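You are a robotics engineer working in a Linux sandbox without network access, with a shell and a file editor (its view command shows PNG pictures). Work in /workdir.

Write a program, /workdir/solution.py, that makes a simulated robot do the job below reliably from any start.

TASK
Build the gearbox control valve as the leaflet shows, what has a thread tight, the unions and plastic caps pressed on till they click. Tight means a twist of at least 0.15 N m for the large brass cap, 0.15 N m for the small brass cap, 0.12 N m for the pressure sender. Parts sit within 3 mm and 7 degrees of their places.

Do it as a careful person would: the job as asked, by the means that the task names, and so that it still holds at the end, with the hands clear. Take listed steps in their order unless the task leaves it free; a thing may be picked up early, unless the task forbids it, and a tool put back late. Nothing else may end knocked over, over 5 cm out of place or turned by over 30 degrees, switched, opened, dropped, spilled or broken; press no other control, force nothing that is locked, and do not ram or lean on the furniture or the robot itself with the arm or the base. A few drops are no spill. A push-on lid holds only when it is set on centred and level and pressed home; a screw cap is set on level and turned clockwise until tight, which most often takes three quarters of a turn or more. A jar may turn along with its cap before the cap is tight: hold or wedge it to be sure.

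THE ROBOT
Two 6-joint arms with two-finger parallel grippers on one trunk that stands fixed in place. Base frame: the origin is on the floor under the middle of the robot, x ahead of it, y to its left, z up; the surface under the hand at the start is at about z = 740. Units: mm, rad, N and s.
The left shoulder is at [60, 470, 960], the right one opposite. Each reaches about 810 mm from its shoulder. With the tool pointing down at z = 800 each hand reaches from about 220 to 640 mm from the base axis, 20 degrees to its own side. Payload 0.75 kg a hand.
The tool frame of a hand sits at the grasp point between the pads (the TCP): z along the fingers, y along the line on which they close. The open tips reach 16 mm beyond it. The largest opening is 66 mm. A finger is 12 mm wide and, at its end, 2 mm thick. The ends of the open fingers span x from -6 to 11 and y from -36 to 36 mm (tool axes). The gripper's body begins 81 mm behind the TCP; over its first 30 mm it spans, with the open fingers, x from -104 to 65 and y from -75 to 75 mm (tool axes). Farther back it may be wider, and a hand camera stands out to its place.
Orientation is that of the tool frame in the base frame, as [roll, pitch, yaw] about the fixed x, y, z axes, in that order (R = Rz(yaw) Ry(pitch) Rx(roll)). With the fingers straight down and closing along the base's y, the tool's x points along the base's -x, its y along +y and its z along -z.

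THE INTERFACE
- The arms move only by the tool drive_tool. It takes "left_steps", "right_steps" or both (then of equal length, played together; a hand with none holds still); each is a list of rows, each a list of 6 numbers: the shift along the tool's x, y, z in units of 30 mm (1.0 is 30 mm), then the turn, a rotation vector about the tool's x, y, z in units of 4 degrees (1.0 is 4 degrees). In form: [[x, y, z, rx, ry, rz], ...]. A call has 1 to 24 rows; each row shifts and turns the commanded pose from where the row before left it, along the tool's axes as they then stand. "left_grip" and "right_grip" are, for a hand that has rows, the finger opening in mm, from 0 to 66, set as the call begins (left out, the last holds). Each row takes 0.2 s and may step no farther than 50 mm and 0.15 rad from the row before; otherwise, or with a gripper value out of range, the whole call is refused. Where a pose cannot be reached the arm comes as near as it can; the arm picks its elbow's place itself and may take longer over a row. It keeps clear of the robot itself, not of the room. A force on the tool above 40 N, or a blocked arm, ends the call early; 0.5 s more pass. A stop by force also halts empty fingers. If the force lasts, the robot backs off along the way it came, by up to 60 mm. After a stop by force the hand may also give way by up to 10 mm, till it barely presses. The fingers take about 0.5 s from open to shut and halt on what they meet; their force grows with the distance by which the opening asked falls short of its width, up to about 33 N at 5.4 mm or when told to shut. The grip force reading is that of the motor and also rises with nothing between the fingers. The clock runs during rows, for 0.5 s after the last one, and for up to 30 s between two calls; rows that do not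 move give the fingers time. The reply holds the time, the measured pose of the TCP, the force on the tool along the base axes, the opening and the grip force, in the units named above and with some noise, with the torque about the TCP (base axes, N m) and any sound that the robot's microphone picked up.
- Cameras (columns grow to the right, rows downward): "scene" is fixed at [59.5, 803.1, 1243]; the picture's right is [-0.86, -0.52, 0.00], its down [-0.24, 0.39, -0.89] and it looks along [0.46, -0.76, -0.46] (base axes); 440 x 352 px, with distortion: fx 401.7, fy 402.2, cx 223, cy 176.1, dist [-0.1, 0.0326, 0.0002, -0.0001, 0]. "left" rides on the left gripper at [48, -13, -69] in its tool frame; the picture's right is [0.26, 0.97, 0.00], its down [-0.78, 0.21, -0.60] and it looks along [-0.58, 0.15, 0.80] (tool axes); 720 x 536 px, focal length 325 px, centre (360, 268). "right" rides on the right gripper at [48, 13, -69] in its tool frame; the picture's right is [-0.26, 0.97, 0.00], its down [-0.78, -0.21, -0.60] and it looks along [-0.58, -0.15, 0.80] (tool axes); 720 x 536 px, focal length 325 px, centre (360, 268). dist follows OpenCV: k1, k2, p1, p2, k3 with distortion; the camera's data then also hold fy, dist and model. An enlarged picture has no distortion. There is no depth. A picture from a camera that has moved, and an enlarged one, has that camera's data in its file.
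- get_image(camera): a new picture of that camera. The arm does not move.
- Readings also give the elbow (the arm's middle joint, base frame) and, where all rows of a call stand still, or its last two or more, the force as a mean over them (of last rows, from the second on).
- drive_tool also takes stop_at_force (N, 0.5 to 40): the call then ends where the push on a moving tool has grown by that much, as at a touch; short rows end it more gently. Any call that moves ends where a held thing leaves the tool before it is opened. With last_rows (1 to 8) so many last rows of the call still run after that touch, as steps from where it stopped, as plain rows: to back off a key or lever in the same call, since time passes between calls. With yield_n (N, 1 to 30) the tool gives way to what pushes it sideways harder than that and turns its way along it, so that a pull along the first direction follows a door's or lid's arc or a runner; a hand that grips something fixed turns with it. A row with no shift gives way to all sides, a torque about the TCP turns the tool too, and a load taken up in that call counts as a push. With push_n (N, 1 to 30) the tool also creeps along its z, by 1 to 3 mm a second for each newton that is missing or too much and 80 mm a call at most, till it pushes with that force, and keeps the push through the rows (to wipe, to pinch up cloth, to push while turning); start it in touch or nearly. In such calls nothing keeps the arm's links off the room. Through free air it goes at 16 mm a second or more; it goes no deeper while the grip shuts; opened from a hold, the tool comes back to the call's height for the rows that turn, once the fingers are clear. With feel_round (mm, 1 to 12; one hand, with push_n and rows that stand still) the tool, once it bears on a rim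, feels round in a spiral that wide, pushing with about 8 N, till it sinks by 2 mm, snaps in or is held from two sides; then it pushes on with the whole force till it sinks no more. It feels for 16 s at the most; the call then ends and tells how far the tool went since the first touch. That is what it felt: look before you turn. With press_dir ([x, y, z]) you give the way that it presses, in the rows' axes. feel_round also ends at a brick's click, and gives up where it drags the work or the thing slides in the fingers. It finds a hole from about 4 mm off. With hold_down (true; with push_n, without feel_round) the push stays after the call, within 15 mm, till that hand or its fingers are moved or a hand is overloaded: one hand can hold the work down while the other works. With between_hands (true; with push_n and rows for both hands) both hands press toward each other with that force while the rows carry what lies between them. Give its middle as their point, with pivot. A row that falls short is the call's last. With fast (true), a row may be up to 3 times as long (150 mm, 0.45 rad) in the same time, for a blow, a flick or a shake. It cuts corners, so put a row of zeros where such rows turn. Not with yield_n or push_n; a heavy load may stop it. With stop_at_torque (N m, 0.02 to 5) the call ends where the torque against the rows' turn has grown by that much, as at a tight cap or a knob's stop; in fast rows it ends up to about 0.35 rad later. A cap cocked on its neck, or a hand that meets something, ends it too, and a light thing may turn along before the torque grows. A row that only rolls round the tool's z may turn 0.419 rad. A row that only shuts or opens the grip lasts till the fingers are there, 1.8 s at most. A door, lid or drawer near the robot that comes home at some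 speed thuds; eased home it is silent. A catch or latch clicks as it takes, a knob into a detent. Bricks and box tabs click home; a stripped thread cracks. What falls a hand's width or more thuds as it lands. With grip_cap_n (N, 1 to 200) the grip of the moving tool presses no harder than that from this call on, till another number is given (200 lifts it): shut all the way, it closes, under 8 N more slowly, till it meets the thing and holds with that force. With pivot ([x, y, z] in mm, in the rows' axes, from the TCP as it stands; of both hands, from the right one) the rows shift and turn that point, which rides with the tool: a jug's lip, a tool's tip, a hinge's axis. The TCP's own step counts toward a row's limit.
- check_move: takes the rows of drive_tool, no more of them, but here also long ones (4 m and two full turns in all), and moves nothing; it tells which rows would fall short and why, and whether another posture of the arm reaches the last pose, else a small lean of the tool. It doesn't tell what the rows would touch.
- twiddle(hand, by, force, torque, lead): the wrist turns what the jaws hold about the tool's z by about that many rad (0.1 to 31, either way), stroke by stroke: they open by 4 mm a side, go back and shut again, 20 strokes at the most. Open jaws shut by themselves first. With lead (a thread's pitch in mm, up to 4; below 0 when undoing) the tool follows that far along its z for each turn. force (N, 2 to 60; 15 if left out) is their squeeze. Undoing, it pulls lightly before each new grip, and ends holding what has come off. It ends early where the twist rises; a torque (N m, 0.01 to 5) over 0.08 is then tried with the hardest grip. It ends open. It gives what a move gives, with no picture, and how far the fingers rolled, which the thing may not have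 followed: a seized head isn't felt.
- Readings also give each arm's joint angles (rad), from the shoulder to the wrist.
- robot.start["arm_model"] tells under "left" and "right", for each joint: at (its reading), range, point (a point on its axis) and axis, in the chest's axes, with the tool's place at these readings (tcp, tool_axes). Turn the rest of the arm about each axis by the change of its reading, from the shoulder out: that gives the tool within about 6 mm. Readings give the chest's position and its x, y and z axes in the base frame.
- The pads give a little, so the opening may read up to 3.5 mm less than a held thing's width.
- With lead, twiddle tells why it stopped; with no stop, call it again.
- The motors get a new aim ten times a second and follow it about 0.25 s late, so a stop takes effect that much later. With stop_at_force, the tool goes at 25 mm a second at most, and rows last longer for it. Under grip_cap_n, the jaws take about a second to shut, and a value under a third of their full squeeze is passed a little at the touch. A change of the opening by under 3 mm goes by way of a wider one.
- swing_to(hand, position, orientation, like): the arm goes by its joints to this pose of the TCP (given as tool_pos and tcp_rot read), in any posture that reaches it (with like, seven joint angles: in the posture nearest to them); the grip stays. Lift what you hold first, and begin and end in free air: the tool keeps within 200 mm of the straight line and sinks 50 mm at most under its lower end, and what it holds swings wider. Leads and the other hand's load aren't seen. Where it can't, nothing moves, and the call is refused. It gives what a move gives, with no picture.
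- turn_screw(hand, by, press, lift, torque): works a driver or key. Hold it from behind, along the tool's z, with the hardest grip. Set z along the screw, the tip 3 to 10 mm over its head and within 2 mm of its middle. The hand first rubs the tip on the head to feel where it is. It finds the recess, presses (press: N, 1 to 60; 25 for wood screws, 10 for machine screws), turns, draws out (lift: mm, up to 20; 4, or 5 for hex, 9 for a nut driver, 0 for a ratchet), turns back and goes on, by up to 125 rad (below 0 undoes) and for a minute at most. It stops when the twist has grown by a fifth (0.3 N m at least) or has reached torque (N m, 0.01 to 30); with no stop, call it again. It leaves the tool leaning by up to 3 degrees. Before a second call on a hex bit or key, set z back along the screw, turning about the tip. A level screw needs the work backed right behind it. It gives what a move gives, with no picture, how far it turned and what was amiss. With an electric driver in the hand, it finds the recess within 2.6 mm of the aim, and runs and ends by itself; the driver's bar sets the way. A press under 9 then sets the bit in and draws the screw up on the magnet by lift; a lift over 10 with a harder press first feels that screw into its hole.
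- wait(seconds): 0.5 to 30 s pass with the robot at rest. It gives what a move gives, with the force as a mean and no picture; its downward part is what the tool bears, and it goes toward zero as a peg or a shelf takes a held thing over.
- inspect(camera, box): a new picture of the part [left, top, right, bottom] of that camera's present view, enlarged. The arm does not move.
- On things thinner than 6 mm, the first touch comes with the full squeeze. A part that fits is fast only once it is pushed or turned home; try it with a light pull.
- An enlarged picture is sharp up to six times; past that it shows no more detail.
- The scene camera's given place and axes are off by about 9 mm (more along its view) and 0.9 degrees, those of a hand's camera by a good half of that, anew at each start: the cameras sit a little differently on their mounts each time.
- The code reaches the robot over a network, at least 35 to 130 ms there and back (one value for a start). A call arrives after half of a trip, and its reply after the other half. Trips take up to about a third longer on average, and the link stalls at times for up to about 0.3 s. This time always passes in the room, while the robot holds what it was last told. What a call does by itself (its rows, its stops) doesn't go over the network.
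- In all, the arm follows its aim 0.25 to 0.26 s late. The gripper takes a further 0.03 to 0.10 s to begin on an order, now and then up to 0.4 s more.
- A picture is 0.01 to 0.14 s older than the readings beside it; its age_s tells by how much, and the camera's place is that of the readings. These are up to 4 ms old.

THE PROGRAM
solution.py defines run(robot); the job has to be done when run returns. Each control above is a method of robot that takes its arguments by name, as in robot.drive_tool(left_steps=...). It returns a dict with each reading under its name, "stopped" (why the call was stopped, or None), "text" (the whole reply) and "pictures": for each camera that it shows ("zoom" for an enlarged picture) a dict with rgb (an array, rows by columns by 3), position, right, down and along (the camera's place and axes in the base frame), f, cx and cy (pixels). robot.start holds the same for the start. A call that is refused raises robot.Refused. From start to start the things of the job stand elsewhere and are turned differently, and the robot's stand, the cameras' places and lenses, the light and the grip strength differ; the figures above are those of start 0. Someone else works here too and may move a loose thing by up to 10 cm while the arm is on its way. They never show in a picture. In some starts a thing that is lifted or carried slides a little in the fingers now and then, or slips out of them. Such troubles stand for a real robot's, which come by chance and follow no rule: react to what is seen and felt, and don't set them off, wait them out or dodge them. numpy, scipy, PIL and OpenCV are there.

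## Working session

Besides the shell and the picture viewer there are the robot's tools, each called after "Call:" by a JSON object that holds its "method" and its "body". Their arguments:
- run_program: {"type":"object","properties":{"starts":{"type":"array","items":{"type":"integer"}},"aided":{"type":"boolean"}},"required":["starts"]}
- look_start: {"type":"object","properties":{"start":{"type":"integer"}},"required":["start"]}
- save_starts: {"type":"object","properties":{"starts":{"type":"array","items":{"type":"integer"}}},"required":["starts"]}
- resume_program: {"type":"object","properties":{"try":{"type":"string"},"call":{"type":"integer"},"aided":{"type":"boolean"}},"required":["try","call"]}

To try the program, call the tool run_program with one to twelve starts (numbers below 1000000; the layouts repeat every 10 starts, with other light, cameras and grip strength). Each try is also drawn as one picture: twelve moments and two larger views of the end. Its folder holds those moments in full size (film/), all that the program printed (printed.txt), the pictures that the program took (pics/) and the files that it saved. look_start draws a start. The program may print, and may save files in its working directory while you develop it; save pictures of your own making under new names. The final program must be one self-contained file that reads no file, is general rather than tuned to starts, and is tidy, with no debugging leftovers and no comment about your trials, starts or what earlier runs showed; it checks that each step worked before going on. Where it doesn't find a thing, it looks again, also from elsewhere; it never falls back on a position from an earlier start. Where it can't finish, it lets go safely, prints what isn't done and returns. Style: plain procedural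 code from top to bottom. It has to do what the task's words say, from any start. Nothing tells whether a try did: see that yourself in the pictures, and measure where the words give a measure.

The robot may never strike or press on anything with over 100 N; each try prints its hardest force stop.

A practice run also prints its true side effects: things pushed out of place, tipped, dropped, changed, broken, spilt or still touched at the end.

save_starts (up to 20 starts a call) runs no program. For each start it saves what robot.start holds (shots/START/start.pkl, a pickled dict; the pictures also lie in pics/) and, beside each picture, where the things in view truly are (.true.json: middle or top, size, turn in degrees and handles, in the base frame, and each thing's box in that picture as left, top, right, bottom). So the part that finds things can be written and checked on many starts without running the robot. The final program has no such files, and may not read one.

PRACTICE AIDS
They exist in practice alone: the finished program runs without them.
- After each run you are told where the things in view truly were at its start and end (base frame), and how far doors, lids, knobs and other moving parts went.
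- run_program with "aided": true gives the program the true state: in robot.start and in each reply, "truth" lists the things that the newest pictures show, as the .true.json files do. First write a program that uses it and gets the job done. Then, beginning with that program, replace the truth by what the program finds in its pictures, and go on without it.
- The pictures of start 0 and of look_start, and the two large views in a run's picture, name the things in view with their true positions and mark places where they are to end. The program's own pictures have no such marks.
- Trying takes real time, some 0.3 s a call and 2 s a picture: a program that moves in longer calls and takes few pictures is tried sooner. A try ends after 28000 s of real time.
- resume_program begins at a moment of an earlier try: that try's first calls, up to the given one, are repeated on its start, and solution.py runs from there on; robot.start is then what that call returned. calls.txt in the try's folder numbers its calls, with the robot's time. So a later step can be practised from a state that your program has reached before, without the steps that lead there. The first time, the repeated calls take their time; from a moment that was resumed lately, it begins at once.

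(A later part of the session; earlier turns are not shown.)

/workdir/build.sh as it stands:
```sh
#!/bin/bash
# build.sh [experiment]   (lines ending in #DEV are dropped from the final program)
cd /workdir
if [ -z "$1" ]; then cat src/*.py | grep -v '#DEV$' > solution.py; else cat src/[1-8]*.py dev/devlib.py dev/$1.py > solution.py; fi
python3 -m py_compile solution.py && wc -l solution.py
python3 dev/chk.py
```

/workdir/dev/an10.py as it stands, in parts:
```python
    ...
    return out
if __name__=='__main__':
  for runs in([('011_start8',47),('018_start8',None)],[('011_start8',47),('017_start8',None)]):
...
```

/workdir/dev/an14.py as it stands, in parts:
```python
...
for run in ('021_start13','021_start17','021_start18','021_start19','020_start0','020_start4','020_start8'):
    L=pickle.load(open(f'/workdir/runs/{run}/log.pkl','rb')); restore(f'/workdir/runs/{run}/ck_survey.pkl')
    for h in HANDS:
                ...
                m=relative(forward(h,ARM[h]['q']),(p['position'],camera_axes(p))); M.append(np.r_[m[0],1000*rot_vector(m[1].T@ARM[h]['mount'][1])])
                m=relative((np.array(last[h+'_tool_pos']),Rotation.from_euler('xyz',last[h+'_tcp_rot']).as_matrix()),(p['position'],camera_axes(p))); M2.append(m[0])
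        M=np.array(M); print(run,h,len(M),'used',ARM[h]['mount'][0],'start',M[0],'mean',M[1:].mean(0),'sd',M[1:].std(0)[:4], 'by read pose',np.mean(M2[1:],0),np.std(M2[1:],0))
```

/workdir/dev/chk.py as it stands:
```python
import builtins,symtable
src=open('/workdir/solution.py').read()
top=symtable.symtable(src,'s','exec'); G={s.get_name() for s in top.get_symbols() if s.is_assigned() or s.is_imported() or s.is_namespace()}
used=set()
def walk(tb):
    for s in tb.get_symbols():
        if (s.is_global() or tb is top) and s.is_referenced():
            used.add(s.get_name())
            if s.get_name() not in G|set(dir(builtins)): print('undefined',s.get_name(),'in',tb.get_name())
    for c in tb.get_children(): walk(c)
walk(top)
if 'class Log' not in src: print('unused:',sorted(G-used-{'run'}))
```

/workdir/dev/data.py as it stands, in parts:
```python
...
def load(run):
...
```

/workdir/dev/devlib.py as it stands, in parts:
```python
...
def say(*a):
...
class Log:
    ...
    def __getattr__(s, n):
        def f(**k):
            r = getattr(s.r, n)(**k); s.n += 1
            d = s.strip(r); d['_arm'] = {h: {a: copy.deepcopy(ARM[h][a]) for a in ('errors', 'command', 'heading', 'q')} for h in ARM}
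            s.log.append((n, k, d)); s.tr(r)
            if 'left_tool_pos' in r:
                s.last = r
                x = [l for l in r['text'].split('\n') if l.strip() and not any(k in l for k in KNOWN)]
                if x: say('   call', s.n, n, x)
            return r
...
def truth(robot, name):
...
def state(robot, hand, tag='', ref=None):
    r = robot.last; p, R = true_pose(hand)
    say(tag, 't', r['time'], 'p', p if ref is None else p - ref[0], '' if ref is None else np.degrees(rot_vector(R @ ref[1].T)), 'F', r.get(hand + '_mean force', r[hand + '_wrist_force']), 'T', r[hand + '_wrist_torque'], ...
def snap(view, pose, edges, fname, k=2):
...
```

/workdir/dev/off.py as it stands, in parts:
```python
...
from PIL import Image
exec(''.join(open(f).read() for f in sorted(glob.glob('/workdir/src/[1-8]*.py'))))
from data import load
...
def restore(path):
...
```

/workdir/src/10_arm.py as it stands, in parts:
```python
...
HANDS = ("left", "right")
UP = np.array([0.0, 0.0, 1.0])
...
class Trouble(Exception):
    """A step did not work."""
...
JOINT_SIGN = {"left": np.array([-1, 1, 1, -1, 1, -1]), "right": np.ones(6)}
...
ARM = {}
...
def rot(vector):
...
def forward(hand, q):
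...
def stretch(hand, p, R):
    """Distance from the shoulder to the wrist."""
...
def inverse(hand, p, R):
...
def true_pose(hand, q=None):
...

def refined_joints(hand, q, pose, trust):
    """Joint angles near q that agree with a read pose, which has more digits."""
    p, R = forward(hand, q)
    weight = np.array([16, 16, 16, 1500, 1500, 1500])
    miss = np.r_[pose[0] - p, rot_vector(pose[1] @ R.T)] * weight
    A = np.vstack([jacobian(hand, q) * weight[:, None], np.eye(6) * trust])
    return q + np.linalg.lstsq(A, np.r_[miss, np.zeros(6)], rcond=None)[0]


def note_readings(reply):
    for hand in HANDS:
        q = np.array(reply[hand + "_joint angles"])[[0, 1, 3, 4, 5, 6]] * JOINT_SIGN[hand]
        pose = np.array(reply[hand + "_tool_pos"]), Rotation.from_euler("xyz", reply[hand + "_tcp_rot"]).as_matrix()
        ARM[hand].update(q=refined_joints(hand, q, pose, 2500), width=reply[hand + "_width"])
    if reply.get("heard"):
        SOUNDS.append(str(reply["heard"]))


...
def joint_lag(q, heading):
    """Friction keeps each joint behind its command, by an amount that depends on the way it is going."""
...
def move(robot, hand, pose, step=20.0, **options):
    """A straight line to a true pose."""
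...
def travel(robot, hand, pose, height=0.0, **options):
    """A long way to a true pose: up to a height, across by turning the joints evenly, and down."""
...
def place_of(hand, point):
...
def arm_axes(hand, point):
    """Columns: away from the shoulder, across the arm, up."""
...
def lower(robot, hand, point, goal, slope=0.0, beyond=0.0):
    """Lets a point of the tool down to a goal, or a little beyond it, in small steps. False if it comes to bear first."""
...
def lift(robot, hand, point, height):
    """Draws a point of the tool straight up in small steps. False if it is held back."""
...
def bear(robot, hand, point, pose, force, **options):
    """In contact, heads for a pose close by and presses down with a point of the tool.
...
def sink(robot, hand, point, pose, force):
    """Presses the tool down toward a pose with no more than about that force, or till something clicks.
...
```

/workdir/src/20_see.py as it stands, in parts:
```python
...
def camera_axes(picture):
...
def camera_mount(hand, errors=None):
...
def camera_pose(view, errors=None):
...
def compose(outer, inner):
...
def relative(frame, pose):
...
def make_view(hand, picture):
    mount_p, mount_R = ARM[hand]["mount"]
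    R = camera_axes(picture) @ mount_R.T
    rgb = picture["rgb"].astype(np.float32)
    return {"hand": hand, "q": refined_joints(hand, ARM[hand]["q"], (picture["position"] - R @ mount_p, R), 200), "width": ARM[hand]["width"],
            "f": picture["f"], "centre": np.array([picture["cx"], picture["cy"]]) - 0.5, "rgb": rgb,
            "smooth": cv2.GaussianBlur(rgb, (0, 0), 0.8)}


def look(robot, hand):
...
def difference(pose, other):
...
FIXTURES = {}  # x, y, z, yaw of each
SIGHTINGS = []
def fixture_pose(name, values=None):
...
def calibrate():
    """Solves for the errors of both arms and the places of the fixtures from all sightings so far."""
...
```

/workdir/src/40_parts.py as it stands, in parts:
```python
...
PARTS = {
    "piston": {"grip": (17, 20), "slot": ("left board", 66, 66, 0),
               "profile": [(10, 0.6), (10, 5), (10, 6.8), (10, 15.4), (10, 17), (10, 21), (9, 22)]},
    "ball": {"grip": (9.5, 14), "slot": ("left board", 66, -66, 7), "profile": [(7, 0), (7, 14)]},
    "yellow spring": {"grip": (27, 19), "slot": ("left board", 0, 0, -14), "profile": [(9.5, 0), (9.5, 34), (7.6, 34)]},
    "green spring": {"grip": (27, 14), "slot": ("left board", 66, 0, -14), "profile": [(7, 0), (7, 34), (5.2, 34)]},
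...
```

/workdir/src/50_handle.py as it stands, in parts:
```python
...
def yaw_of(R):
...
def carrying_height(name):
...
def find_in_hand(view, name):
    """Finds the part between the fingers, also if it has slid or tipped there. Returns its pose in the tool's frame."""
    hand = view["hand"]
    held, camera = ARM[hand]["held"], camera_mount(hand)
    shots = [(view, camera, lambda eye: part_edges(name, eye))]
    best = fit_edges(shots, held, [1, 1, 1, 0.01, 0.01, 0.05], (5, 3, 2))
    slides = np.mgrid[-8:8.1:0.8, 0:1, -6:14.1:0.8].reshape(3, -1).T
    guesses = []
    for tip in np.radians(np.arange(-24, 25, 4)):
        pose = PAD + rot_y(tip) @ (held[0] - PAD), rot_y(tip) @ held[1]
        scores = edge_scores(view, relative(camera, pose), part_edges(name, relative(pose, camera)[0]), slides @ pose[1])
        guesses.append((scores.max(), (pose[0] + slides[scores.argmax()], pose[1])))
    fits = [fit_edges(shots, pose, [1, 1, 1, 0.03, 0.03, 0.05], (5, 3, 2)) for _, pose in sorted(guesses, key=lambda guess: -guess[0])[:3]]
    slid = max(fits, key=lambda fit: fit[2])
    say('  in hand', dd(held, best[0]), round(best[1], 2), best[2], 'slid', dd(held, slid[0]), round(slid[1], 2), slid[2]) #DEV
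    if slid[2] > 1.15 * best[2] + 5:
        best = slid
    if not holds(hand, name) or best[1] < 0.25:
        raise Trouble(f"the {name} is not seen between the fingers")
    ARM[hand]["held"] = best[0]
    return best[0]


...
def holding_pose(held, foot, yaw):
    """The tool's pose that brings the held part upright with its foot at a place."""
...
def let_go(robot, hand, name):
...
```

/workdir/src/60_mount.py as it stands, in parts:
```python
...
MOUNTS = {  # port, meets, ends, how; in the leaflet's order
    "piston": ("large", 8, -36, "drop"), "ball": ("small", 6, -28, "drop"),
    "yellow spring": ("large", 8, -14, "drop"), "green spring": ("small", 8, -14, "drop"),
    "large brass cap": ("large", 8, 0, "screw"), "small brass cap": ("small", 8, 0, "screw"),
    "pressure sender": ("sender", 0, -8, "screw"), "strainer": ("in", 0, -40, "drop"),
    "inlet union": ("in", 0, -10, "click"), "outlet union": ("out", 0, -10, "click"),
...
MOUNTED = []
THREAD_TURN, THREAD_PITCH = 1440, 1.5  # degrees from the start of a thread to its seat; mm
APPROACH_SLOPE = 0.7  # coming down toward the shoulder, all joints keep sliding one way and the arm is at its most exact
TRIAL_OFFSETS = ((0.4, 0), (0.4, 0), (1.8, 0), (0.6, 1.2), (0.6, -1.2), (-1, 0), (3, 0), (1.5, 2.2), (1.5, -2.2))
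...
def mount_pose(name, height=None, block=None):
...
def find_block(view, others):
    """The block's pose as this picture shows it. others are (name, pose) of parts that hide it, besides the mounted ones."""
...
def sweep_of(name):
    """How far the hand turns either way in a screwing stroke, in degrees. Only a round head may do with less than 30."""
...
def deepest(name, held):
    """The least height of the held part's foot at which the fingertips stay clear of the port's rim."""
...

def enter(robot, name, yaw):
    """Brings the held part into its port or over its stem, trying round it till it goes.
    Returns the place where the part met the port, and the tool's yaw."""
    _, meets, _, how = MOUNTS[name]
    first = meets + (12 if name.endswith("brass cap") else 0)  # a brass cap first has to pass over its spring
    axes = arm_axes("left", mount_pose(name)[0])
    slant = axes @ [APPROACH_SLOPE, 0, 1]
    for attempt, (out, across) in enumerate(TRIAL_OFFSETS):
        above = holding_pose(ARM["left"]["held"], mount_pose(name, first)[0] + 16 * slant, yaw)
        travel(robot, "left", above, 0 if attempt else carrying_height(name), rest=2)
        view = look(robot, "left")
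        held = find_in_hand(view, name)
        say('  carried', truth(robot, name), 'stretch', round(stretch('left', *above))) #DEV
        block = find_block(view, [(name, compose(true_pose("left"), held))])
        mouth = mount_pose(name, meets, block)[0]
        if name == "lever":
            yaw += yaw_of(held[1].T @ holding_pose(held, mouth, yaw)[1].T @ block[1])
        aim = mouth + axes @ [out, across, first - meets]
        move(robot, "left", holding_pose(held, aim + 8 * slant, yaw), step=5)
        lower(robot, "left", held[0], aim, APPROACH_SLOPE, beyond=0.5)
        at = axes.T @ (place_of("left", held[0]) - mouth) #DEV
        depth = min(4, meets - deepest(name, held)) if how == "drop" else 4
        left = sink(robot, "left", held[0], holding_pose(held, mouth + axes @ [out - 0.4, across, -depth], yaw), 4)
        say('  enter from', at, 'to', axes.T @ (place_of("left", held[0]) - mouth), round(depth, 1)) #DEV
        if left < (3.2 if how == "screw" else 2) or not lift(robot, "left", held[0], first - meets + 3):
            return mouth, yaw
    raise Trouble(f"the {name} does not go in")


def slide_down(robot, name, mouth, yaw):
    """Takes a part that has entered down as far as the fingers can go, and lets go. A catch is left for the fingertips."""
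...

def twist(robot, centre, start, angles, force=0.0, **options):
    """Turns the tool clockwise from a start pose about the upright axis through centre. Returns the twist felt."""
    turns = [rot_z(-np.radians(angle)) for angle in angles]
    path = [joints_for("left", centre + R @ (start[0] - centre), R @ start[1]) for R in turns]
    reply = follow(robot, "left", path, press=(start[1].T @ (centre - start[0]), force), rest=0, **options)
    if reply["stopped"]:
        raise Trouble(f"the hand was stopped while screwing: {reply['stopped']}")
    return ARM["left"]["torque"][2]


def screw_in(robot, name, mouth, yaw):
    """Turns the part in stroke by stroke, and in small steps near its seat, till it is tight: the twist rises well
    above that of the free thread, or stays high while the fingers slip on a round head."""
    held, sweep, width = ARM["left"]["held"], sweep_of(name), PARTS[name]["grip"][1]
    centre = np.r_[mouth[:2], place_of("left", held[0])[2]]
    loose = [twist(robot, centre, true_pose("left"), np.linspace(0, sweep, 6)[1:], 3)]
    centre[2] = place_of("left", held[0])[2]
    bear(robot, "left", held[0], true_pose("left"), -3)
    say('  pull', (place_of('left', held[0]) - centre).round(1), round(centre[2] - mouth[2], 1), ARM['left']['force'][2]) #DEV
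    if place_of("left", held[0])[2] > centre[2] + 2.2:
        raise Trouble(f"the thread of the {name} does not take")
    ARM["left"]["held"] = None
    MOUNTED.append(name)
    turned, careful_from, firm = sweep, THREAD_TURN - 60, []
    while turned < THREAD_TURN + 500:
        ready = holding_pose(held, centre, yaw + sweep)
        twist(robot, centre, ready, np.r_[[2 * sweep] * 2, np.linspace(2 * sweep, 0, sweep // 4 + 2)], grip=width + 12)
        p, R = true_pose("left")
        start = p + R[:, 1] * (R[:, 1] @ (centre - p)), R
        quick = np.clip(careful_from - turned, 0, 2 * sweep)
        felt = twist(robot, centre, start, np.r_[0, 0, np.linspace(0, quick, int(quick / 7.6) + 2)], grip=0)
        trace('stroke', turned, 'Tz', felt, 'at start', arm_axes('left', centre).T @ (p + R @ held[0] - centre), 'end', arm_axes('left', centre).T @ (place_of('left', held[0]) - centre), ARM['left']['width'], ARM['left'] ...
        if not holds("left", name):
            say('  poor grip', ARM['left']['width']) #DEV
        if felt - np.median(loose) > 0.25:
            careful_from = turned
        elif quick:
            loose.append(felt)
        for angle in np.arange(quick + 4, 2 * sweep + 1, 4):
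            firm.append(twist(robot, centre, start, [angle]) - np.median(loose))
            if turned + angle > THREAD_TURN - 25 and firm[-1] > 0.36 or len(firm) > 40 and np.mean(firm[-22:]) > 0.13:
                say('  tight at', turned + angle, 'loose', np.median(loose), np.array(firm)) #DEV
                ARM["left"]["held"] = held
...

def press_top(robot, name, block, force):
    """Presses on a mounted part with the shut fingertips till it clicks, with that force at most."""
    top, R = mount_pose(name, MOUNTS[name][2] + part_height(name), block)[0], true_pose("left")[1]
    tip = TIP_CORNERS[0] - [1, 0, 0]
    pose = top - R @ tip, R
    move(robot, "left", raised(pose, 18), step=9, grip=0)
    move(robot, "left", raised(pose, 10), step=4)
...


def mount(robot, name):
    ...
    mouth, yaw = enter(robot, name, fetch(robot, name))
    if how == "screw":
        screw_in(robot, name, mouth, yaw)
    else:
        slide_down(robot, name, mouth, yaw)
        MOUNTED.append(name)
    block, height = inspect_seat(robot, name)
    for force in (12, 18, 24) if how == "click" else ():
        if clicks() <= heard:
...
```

```bash
cd /workdir && cat > dev/an15.py <<'EOF'
import sys; sys.path.insert(0,'/workdir/dev')
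import off
from off import *
# compare calibration residuals with picture-derived q and reply-derived q
for s in (13,17,18,19):
    run=f'021_start{s}'; P,T,L=load(run); restore(f'/workdir/runs/{run}/ck_survey.pkl')
    def res():
        out=[]
        for seen in SIGHTINGS:
            pred=relative(camera_pose(seen), fixture_pose(seen['name']))
            m=seen['weight']@difference(seen['pose'],pred); out.append(m@m)
        return np.array(out)
    r0=res(); f0={k:v.copy() for k,v in FIXTURES.items()}
    # match sightings to pictures
    qs=[]
    for p in P:
        if p['kind'] in HANDS:
            note_readings(p['r']); qs.append((p['hand'],ARM[p['hand']]['q'].copy()))
    for seen in SIGHTINGS:
        c=[q for h,q in qs if h==seen['hand']]; q=min(c,key=lambda q:np.abs(q-seen['q']).max()); seen['q']=q
    calibrate();calibrate(); r1=res()
    print(s,'chi2 before',r0.mean().round(1),'after',r1.mean().round(1),len(r0))
    for k,tn in (('block','valve block'),('left board','valve parts board'),('right board','fittings board')):
        print('   ',k,f0[k][:2]-T[tn]['centre'][:2],FIXTURES[k][:2]-T[tn]['centre'][:2])
EOF
python3 dev/an15.py
```

```text
13 chi2 before 27.9 after 28.8 18
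    block [-3.34 -3.58] [-3.09 -3.93]Traceback (most recent call last):
  File "/workdir/dev/an15.py", line 24, in <module>
    print('   ',k,f0[k][:2]-T[tn]['centre'][:2],FIXTURES[k][:2]-T[tn]['centre'][:2])
                            ~^^^^
KeyError: 'valve parts board'
```

```bash
cd /workdir && sed -i "s/        print('   ',k/        if tn in T: print('   ',k/" dev/an15.py && python3 dev/an15.py && python3 dev/an14.py
```

```text
13 chi2 before 27.9 after 28.8 18
    block [-3.34 -3.58] [-3.09 -3.93]
17 chi2 before 56.3 after 62.9 18
    block [9.75 0.29] [10.    0.08]
18 chi2 before 40.8 after 35.7 18
    block [ 0.04 -4.11] [ 0.59 -4.58]
19 chi2 before 49.6 after 41.6 18
    block [-2.94 -1.9 ] [-2.23 -2.31]
021_start13 left 17 used [ 46.95 -13.22 -69.1 ] start [ 46.81 -13.45 -69.02  -0.1    0.79   0.5 ] mean [ 47.03 -12.84 -68.79   0.31  -0.19  -0.75] sd [0.17 0.37 0.23 0.53] by read pose [ 47.03 -12.8  -68.8 ] [0.19 0.4  0.22]
021_start13 right 11 used [ 48.68  12.23 -69.38] start [ 48.67  12.16 -69.24   0.12   0.66  -0.07] mean [ 48.71  12.71 -69.8   -0.97  -0.43   0.21] sd [0.17 0.35 0.27 0.53] by read pose [ 48.7   12.68 -69.79] [0.21 0.36 0.31]
021_start17 left 30 used [ 47.08 -12.75 -69.05] start [ 47.2  -12.77 -69.15  -0.71  -0.5    0.09] mean [ 47.2  -12.42 -68.84   0.26  -0.37  -0.56] sd [0.17 0.26 0.17 0.44] by read pose [ 47.14 -12.39 -68.86] [0.18 0.27 0.18]
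021_start17 right 11 used [ 48.25  11.96 -69.34] start [ 48.36  11.98 -69.16  -0.6    1.06   0.38] mean [ 48.52  12.35 -69.65  -1.11  -0.15   0.85] sd [0.12 0.24 0.14 0.52] by read pose [ 48.49  12.32 -69.64] [0.12 0.24 0.16]
021_start18 left 20 used [ 48.19 -11.72 -69.04] start [ 48.16 -11.77 -69.01  -0.5    0.57  -1.21] mean [ 48.79 -12.28 -69.38   0.25   0.21   0.17] sd [0.27 0.38 0.23 0.59] by read pose [ 48.76 -12.24 -69.41] [0.28 0.43 0.22]
021_start18 right 11 used [ 46.55  12.82 -69.3 ] start [ 46.5   12.9  -69.25  -0.73  -0.04  -0.23] mean [ 46.88  12.29 -69.05  -0.67   0.     0.83] sd [0.18 0.33 0.24 0.53] by read pose [ 46.86  12.25 -69.07] [0.21 0.33 0.24]
021_start19 left 23 used [ 46.93 -11.26 -69.24] start [ 46.76 -11.27 -69.05  -0.09   0.34  -0.35] mean [ 47.89 -11.47 -69.01  -0.62   0.55  -0.12] sd [0.36 0.16 0.21 0.44] by read pose [ 47.83 -11.44 -69.05] [0.35 0.16 0.23]
021_start19 right 11 used [ 47.18  11.76 -69.57] start [ 47.41  11.64 -69.46  -0.8    0.96   0.64] mean [ 47.77  11.34 -69.35   0.01  -0.31  -0.23] sd [0.37 0.16 0.25 0.67] by read pose [ 47.75  11.32 -69.37] [0.38 0.2  0.27]
020_start0 left 68 used [ 48.09 -13.57 -69.19] start [ 48.07 -13.53 -69.14   0.02   0.09  -0.8 ] mean [ 47.65 -13.4  -69.08   0.28  -0.13  -0.85] sd [0.35 0.19 0.25 0.66] by read pose [ 47.61 -13.36 -69.11] [0.36 0.21 0.26]
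020_start0 right 17 used [ 48.14  13.4  -69.33] start [ 48.18  13.39 -69.2   -0.86  -0.16   0.46] mean [ 47.96  13.49 -69.37  -1.03  -0.57   0.18] sd [0.26 0.16 0.19 0.6 ] by read pose [ 47.92  13.48 -69.39] [0.26 0.19 0.19]
020_start4 left 85 used [ 48.28 -13.64 -69.05] start [ 48.44 -13.5  -69.04  -0.33   0.44  -0.33] mean [ 47.8  -13.64 -68.95  -0.36   0.61  -0.38] sd [0.37 0.17 0.21 0.49] by read pose [ 47.77 -13.61 -68.97] [0.39 0.17 0.21]
020_start4 right 26 used [ 48.21  13.44 -69.76] start [ 48.4   13.41 -69.65  -0.13  -0.19   1.25] mean [ 47.84  13.75 -69.32   0.09   0.01   0.4 ] sd [0.3  0.14 0.16 0.53] by read pose [ 47.82  13.72 -69.35] [0.31 0.16 0.18]
020_start8 left 76 used [ 48.7  -11.69 -69.03] start [ 48.68 -11.92 -68.92  -1.09  -0.01  -1.18] mean [ 49.08 -12.56 -69.49  -0.24   0.8   -0.32] sd [0.22 0.5  0.18 0.45] by read pose [ 49.06 -12.53 -69.52] [0.23 0.51 0.19]
020_start8 right 17 used [ 46.51  13.27 -69.43] start [ 46.7   13.32 -69.41  -0.76  -0.22   0.47] mean [ 46.6   12.35 -69.1   -0.16   0.56   0.58] sd [0.17 0.41 0.29 0.37] by read pose [ 46.55  12.35 -69.15] [0.16 0.46 0.32]
```

```bash
cd /workdir && python3 - <<'EOF'
import re
def sub(f,a,b):
    s=open(f).read(); assert s.count(a)==1,(f,a,s.count(a)); open(f,'w').write(s.replace(a,b))
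sub('src/20_see.py','''    mount_p, mount_R = ARM[hand]["mount"]
    R = camera_axes(picture) @ mount_R.T
    rgb = picture["rgb"].astype(np.float32)
    return {"hand": hand, "q": refined_joints(hand, ARM[hand]["q"], (picture["position"] - R @ mount_p, R), 200), "width": ARM[hand]["width"],
            "f": picture["f"], "centre": np.array([picture["cx"], picture["cy"]]) - 0.5, "rgb": rgb,
            "smooth": cv2.GaussianBlur(rgb, (0, 0), 0.8)}
''','''    rgb = picture["rgb"].astype(np.float32)
    return {"hand": hand, "q": ARM[hand]["q"], "width": ARM[hand]["width"], "f": picture["f"],
            "centre": np.array([picture["cx"], picture["cy"]]) - 0.5, "rgb": rgb, "smooth": cv2.GaussianBlur(rgb, (0, 0), 0.8)}
''')
sub('src/10_arm.py','''def refined_joints(hand, q, pose, trust):''','''def refined_joints(hand, q, pose):''')
sub('src/10_arm.py','np.eye(6) * trust','np.eye(6) * 2500')
sub('src/10_arm.py','refined_joints(hand, q, pose, 2500)','refined_joints(hand, q, pose)')
sub('src/50_handle.py','''    for tip in np.radians(np.arange(-24, 25, 4)):''','''    for tip in np.radians([0] if name == "ball" else np.arange(-24, 25, 4)):''')
sub('src/50_handle.py','''    held, camera = ARM[hand]["held"], camera_mount(hand)
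''','''    held, camera = ARM[hand]["held"], camera_mount(hand)
    tilt = 1e-4 if name == "ball" else 0.01
''')
sub('src/50_handle.py','[1, 1, 1, 0.01, 0.01, 0.05]','[1, 1, 1, tilt, tilt, 0.05]')
sub('src/50_handle.py','[1, 1, 1, 0.03, 0.03, 0.05]','[1, 1, 1, 3 * tilt, 3 * tilt, 0.05]')
sub('src/60_mount.py','"ball": ("small", 6, -28, "drop")','"ball": ("small", 10, -28, "drop")')
s=open('src/60_mount.py').read()
a=s.index('def enter('); b=s.index('def twist(')
s=s[:a]+'''def slide_in(robot, name, aim, yaw):
    """Presses the held part lightly into its port, giving way where the chamfer pushes it aside, and on as far as the
    fingers can take it. The last bit before a catch is left for the fingertips. Returns how deep it went and could go."""
    _, meets, end, how = MOUNTS[name]
    held = ARM["left"]["held"]
    way = meets - {"drop": max(end, deepest(name, held) + 1.5), "screw": meets - 4, "click": end + 4, "set": end - 1}[how]
    goal = aim - min(way, 4) * UP
    for _ in range(4):
        left = sink(robot, "left", held[0], holding_pose(held, goal, yaw), 4)
        foot = place_of("left", held[0])
        depth, aside = aim[2] - foot[2], (foot - goal)[:2]
        say('    sunk', arm_axes('left', aim).T @ (foot - aim), 'way', round(way, 1), np.degrees(compose(true_pose('left'), held)[1][:2, 2])) #DEV
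        if depth > way - 1.5:
            break
        if left < 0.7:
            goal = np.r_[foot[:2], aim[2] - way]
        elif depth > 0.5 and np.linalg.norm(aside) > 0.5:
            goal[:2] += 1.3 * aside
        else:
            break
    return depth, way


def thread_takes(robot, mouth):
    """Gives the seated part a first turn and tries it with a light pull."""
    foot = ARM["left"]["held"][0]
    twist(robot, np.r_[mouth[:2], place_of("left", foot)[2]], true_pose("left"), np.linspace(0, FIRST_TURN, 4)[1:], 3)
    seat = place_of("left", foot)
    bear(robot, "left", foot, true_pose("left"), -3)
    say('  pull', (place_of('left', foot) - seat).round(1), round(seat[2] - mouth[2], 1), ARM['left']['force'][2]) #DEV
    return place_of("left", foot)[2] < seat[2] + 2.2


def enter(robot, name, yaw):
    """Brings the held part into its port or over its stem, trying round it till it goes.
    Returns the place where the part met the port, and the tool's yaw."""
    _, meets, _, how = MOUNTS[name]
    first = meets + (12 if name.endswith("brass cap") else 0)  # a brass cap first has to pass over its spring
    axes = arm_axes("left", mount_pose(name)[0])
    slant = axes @ [APPROACH_SLOPE, 0, 1]
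    for attempt, (out, across) in enumerate(TRIAL_OFFSETS):
        above = holding_pose(ARM["left"]["held"], mount_pose(name, first)[0] + 16 * slant, yaw)
        travel(robot, "left", above, 0 if attempt else carrying_height(name), rest=2)
        view = look(robot, "left")
        held = find_in_hand(view, name)
        say('  carried', truth(robot, name), 'stretch', round(stretch('left', *above))) #DEV
        block = find_block(view, [(name, compose(true_pose("left"), held))])
        mouth = mount_pose(name, meets, block)[0]
        if name == "lever":
            yaw += yaw_of(held[1].T @ holding_pose(held, mouth, yaw)[1].T @ block[1])
        aim = mouth + axes @ [out, across, first - meets]
        move(robot, "left", holding_pose(held, aim + 8 * slant, yaw), step=5)
        lower(robot, "left", held[0], aim, APPROACH_SLOPE, beyond=0.5)
        at = axes.T @ (place_of("left", held[0]) - mouth) #DEV
        depth, way = slide_in(robot, name, mouth + axes @ [out - 0.4, across, 0], yaw)
        say('  enter', attempt, 'from', at, 'to', axes.T @ (place_of("left", held[0]) - mouth), round(way, 1)) #DEV
        if (depth > 0.5 and thread_takes(robot, mouth)) if how == "screw" else depth > min(way - 1.5, 8):
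            return mouth, yaw
        if not lift(robot, "left", held[0], first - meets + max(depth, 0) + 3):
            return mouth, yaw
    raise Trouble(f"the {name} does not go in")


'''+s[b:]
open('src/60_mount.py','w').write(s)
sub('src/60_mount.py','''    loose = [twist(robot, centre, true_pose("left"), np.linspace(0, sweep, 6)[1:], 3)]
    centre[2] = place_of("left", held[0])[2]
    bear(robot, "left", held[0], true_pose("left"), -3)
    say('  pull', (place_of('left', held[0]) - centre).round(1), round(centre[2] - mouth[2], 1), ARM['left']['force'][2]) #DEV
    if place_of("left", held[0])[2] > centre[2] + 2.2:
        raise Trouble(f"the thread of the {name} does not take")
    ARM["left"]["held"] = None
    MOUNTED.append(name)
    turned, careful_from, firm = sweep, THREAD_TURN - 60, []
''','''    ARM["left"]["held"] = None
    turned, careful_from, loose, firm = FIRST_TURN, THREAD_TURN - 60, [], []
''')
sub('src/60_mount.py','''        if felt - np.median(loose) > 0.25:''','''        if loose and felt - np.median(loose) > 0.25:''')
sub('src/60_mount.py','''    if how == "screw":
        screw_in(robot, name, mouth, yaw)
    else:
        slide_down(robot, name, mouth, yaw)
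        MOUNTED.append(name)
''','''    MOUNTED.append(name)
    if how == "screw":
        screw_in(robot, name, mouth, yaw)
    else:
        let_go(robot, "left", name)
''')
sub('src/60_mount.py','THREAD_TURN, THREAD_PITCH = 1440, 1.5  # degrees from the start of a thread to its seat; mm','THREAD_TURN, FIRST_TURN = 1440, 18  # degrees from the start of a thread to its seat, and of the trial turn\nTHREAD_PITCH = 1.5')
EOF
sed -n '/^def screw_in/,/^def inspect_seat/p' src/60_mount.py; ./build.sh e13; grep -n "pull" runs/020_start*/dev.txt | head
```

```text
def screw_in(robot, name, mouth, yaw):
    """Turns the part in stroke by stroke, and in small steps near its seat, till it is tight: the twist rises well
    above that of the free thread, or stays high while the fingers slip on a round head."""
    held, sweep, width = ARM["left"]["held"], sweep_of(name), PARTS[name]["grip"][1]
    centre = np.r_[mouth[:2], place_of("left", held[0])[2]]
    ARM["left"]["held"] = None
    turned, careful_from, loose, firm = FIRST_TURN, THREAD_TURN - 60, [], []
    while turned < THREAD_TURN + 500:
        ready = holding_pose(held, centre, yaw + sweep)
        twist(robot, centre, ready, np.r_[[2 * sweep] * 2, np.linspace(2 * sweep, 0, sweep // 4 + 2)], grip=width + 12)
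        p, R = true_pose("left")
        start = p + R[:, 1] * (R[:, 1] @ (centre - p)), R
        quick = np.clip(careful_from - turned, 0, 2 * sweep)
        felt = twist(robot, centre, start, np.r_[0, 0, np.linspace(0, quick, int(quick / 7.6) + 2)], grip=0)
        trace('stroke', turned, 'Tz', felt, 'at start', arm_axes('left', centre).T @ (p + R @ held[0] - centre), 'end', arm_axes('left', centre).T @ (place_of('left', held[0]) - centre), ARM['left']['width'], ARM['left']['force']) #DEV
        if not holds("left", name):
            say('  poor grip', ARM['left']['width']) #DEV
        if loose and felt - np.median(loose) > 0.25:
            careful_from = turned
        elif quick:
            loose.append(felt)
        for angle in np.arange(quick + 4, 2 * sweep + 1, 4):
            firm.append(twist(robot, centre, start, [angle]) - np.median(loose))
            if turned + angle > THREAD_TURN - 25 and firm[-1] > 0.36 or len(firm) > 40 and np.mean(firm[-22:]) > 0.13:
                say('  tight at', turned + angle, 'loose', np.median(loose), np.array(firm)) #DEV
                ARM["left"]["held"] = held
                let_go(robot, "left", name)
                return
        turned += 2 * sweep
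        centre[2] -= THREAD_PITCH * 2 * sweep / 360 * (turned < THREAD_TURN)
    say('  not tight', np.median(loose), np.array(firm)) #DEV
    hold_still(robot, "left", 3, grip=width + 12)
    raise Trouble(f"the {name} does not get tight")


def inspect_seat(robot, name):
1402 solution.py
runs/020_start0/dev.txt:87:   pull [-0.51  0.1  -1.48] tilt [-0.  -0.2] yaw -59.2 Fz -8.8 Tz -0.04 31.8 [ 1. 39.  2. -1.  3.  2.]
runs/020_start0/dev.txt:90:   pull [-0.11  0.58 -1.95] tilt [-0.1 -0. ] yaw -59.7 Fz -2.0 Tz -0.08 31.6 [ 0. 38.  5.  2. -1. -1.]
runs/020_start0/dev.txt:165:   pull [ 0.18  0.07 -1.79] tilt [-0.1  0.1] yaw -59.8 Fz -2.6 Tz -0.05 24.5 [ 1. 39.  4. -0.  0.  4.]
runs/020_start0/dev.txt:168:   pull [ 0.17  0.17 -2.54] tilt [-0.1  0.1] yaw -59.9 Fz -11.5 Tz 0.05 24.5 [ 0. 41.  0.  2.  4. -0.]
runs/020_start4/dev.txt:17:   pull [-1.2   1.22 -2.89] tilt [-0.3 -0.9] yaw -60.2 Fz -6.4 Tz 0.02 20.6 [ 2. 44.  5.  5.  4.  2.]
runs/020_start4/dev.txt:20:   pull [-1.58  1.32 -3.13] tilt [-0.5 -1. ] yaw -60.7 Fz -7.5 Tz 0.05 18.7 [ 1. 45.  1. 10.  7.  2.]
runs/020_start5/dev.txt:24:   pull [-0.41  0.06 -1.77] tilt [-0.2 -0.2] yaw -59.9 Fz -7.4 Tz 0.03 18.5 [ 0. 41.  7.  3.  1. -0.]
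runs/020_start5/dev.txt:27:   pull [-0.36 -0.49 -2.48] tilt [-0.3 -0.4] yaw -59.5 Fz -4.5 Tz -0.05 21.3 [-0. 47. -6.  5.  9. -3.]
runs/020_start8/dev.txt:108:   pull [-0.19  1.01 -2.2 ] tilt [-0.4 -0.3] yaw -59.4 Fz -9.8 Tz -0.1 31.7 [ 1. 46. -2.  5.  8.  4.]
runs/020_start8/dev.txt:111:   pull [-0.21  0.76 -2.91] tilt [-0.4 -0.5] yaw -59.4 Fz -4.1 Tz -0.04 31.3 [ 1. 47. -3.  6.  8.  5.]
```

```bash
cd /workdir && python3 - <<'EOF'
def sub(f,a,b):
    s=open(f).read(); assert s.count(a)==1,(f,a,s.count(a)); open(f,'w').write(s.replace(a,b))
f='src/60_mount.py'
sub(f,'THREAD_TURN, FIRST_TURN = 1440, 18  # degrees from the start of a thread to its seat, and of the trial turn\nTHREAD_PITCH = 1.5','THREAD_TURN, THREAD_PITCH = 1440, 1.5  # degrees from the start of a thread to its seat; mm')
sub(f,'def thread_takes(robot, mouth):','def thread_takes(robot, name, mouth):')
sub(f,'thread_takes(robot, mouth))','thread_takes(robot, name, mouth))')
sub(f,'np.linspace(0, FIRST_TURN, 4)[1:]','np.linspace(0, sweep_of(name), 6)[1:]')
sub(f,'= FIRST_TURN, THREAD_TURN - 60','= sweep, THREAD_TURN - 60')
EOF
cat > dev/mock.py <<'EOF'
# smoke test: kinematic mock robot, vision replaced by expectations.  usage: mock.py <run with ck_survey> 
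import sys,os,glob,pickle,random; sys.path.insert(0,'/workdir/dev')
import numpy as np
os.makedirs('/tmp/mock',exist_ok=True); os.chdir('/tmp/mock')
exec(''.join(open(f).read() for f in sorted(glob.glob('/workdir/src/[1-8]*.py')))+open('/workdir/dev/devlib.py').read())
run_='/workdir/runs/'+sys.argv[1]
L=pickle.load(open(run_+'/log.pkl','rb')); restore(run_+'/ck_survey.pkl')
class Mock:
    class Refused(Exception): pass
    def __init__(s):
        s.cmd={h:ARM[h]['command'] for h in HANDS}; s.w={h:66. for h in HANDS}; s.t=0; s.part='piston'; s.start=L[0][2]; s.nrows=0
    def reply(s,heard=None):
        r={'time':round(s.t,1),'stopped':None,'text':'','pictures':{},'heard':heard}
        for h in HANDS:
            qc=inverse(h,*s.cmd[h]); q=qc+joint_lag(qc,ARM[h]['heading']); p,R=forward(h,q)
            q7=np.insert(q*JOINT_SIGN[h],2,0)
            r.update({h+'_joint angles':q7.round(3),h+'_tool_pos':p,h+'_tcp_rot':Rotation.from_matrix(R).as_euler('xyz'),h+'_width':max(s.w[h],PARTS[s.part]['grip'][1]-1.5),h+'_wrist_force':[0,0,0],h+'_wrist_torque':[0,0,0.05+0.4*(random.random()<0.01)],h+'_grasp_force':0})
        return r
    def drive_tool(s,**k):
        for h in HANDS:
            rows=k.get(h+'_steps')
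            if rows is None: continue
            assert 1<=len(rows)<=24
            p,R=s.cmd[h]
            for row in rows:
                assert np.linalg.norm(row[:3])*30<=50 and np.radians(np.linalg.norm(row[3:])*4)<=0.15,row
                p=p+R@np.array(row[:3])*30; R=R@rot(np.radians(np.array(row[3:])*4))
            s.cmd[h]=p,R; s.t+=0.2*len(rows)+0.55; s.w[h]=k.get(h+'_grip',s.w[h])
        import inspect
        fs=[f.function for f in inspect.stack(0)]
        return s.reply('snap' if 'press_top' in fs and 'sink' in fs and random.random()<0.3 else None)
    def get_image(s,camera):
        s.t+=0.1
        return {'pictures':{camera:{'rgb':np.zeros((536,720,3),'u1'),'f':325,'cx':360,'cy':268}},'text':''}
def fit_edges(shots,pose,doubt,reaches,expected=None):
    for view,camera,model in shots: model(relative(pose,camera)[0])
    return (expected or pose),0.9,100,np.eye(6)
def thread_takes(robot,name,mouth,real=thread_takes): real(robot,name,mouth); return True
m=Mock(); robot=Log(m)
if __name__=='__main__':
    for name in MOUNTS:
        m.part=name; say('==',name)
        try: mount(robot,name)
        except Trouble as e: print(name,'TROUBLE',e)
        print(name,round(m.t),robot.n,end='; ')
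EOF
time python3 dev/mock.py 021_start17 && ./build.sh e13
```

```text
piston 28 26; ball 54 48; yellow spring 87 79; green spring 121 110; large brass cap TROUBLE the large brass cap does not get tight
large brass cap 461 370; small brass cap 788 605; pressure sender 1088 809; strainer 1119 836; inlet union 1193 901; outlet union 1286 985; yellow dust cap 1368 1058; blue dust cap 1442 1123; spool 1479 1157; lever 1511 1186; black cap 1546 1221; 1401 solution.py
real	0m41.808s
user	0m51.289s
sys	0m1.358s
```

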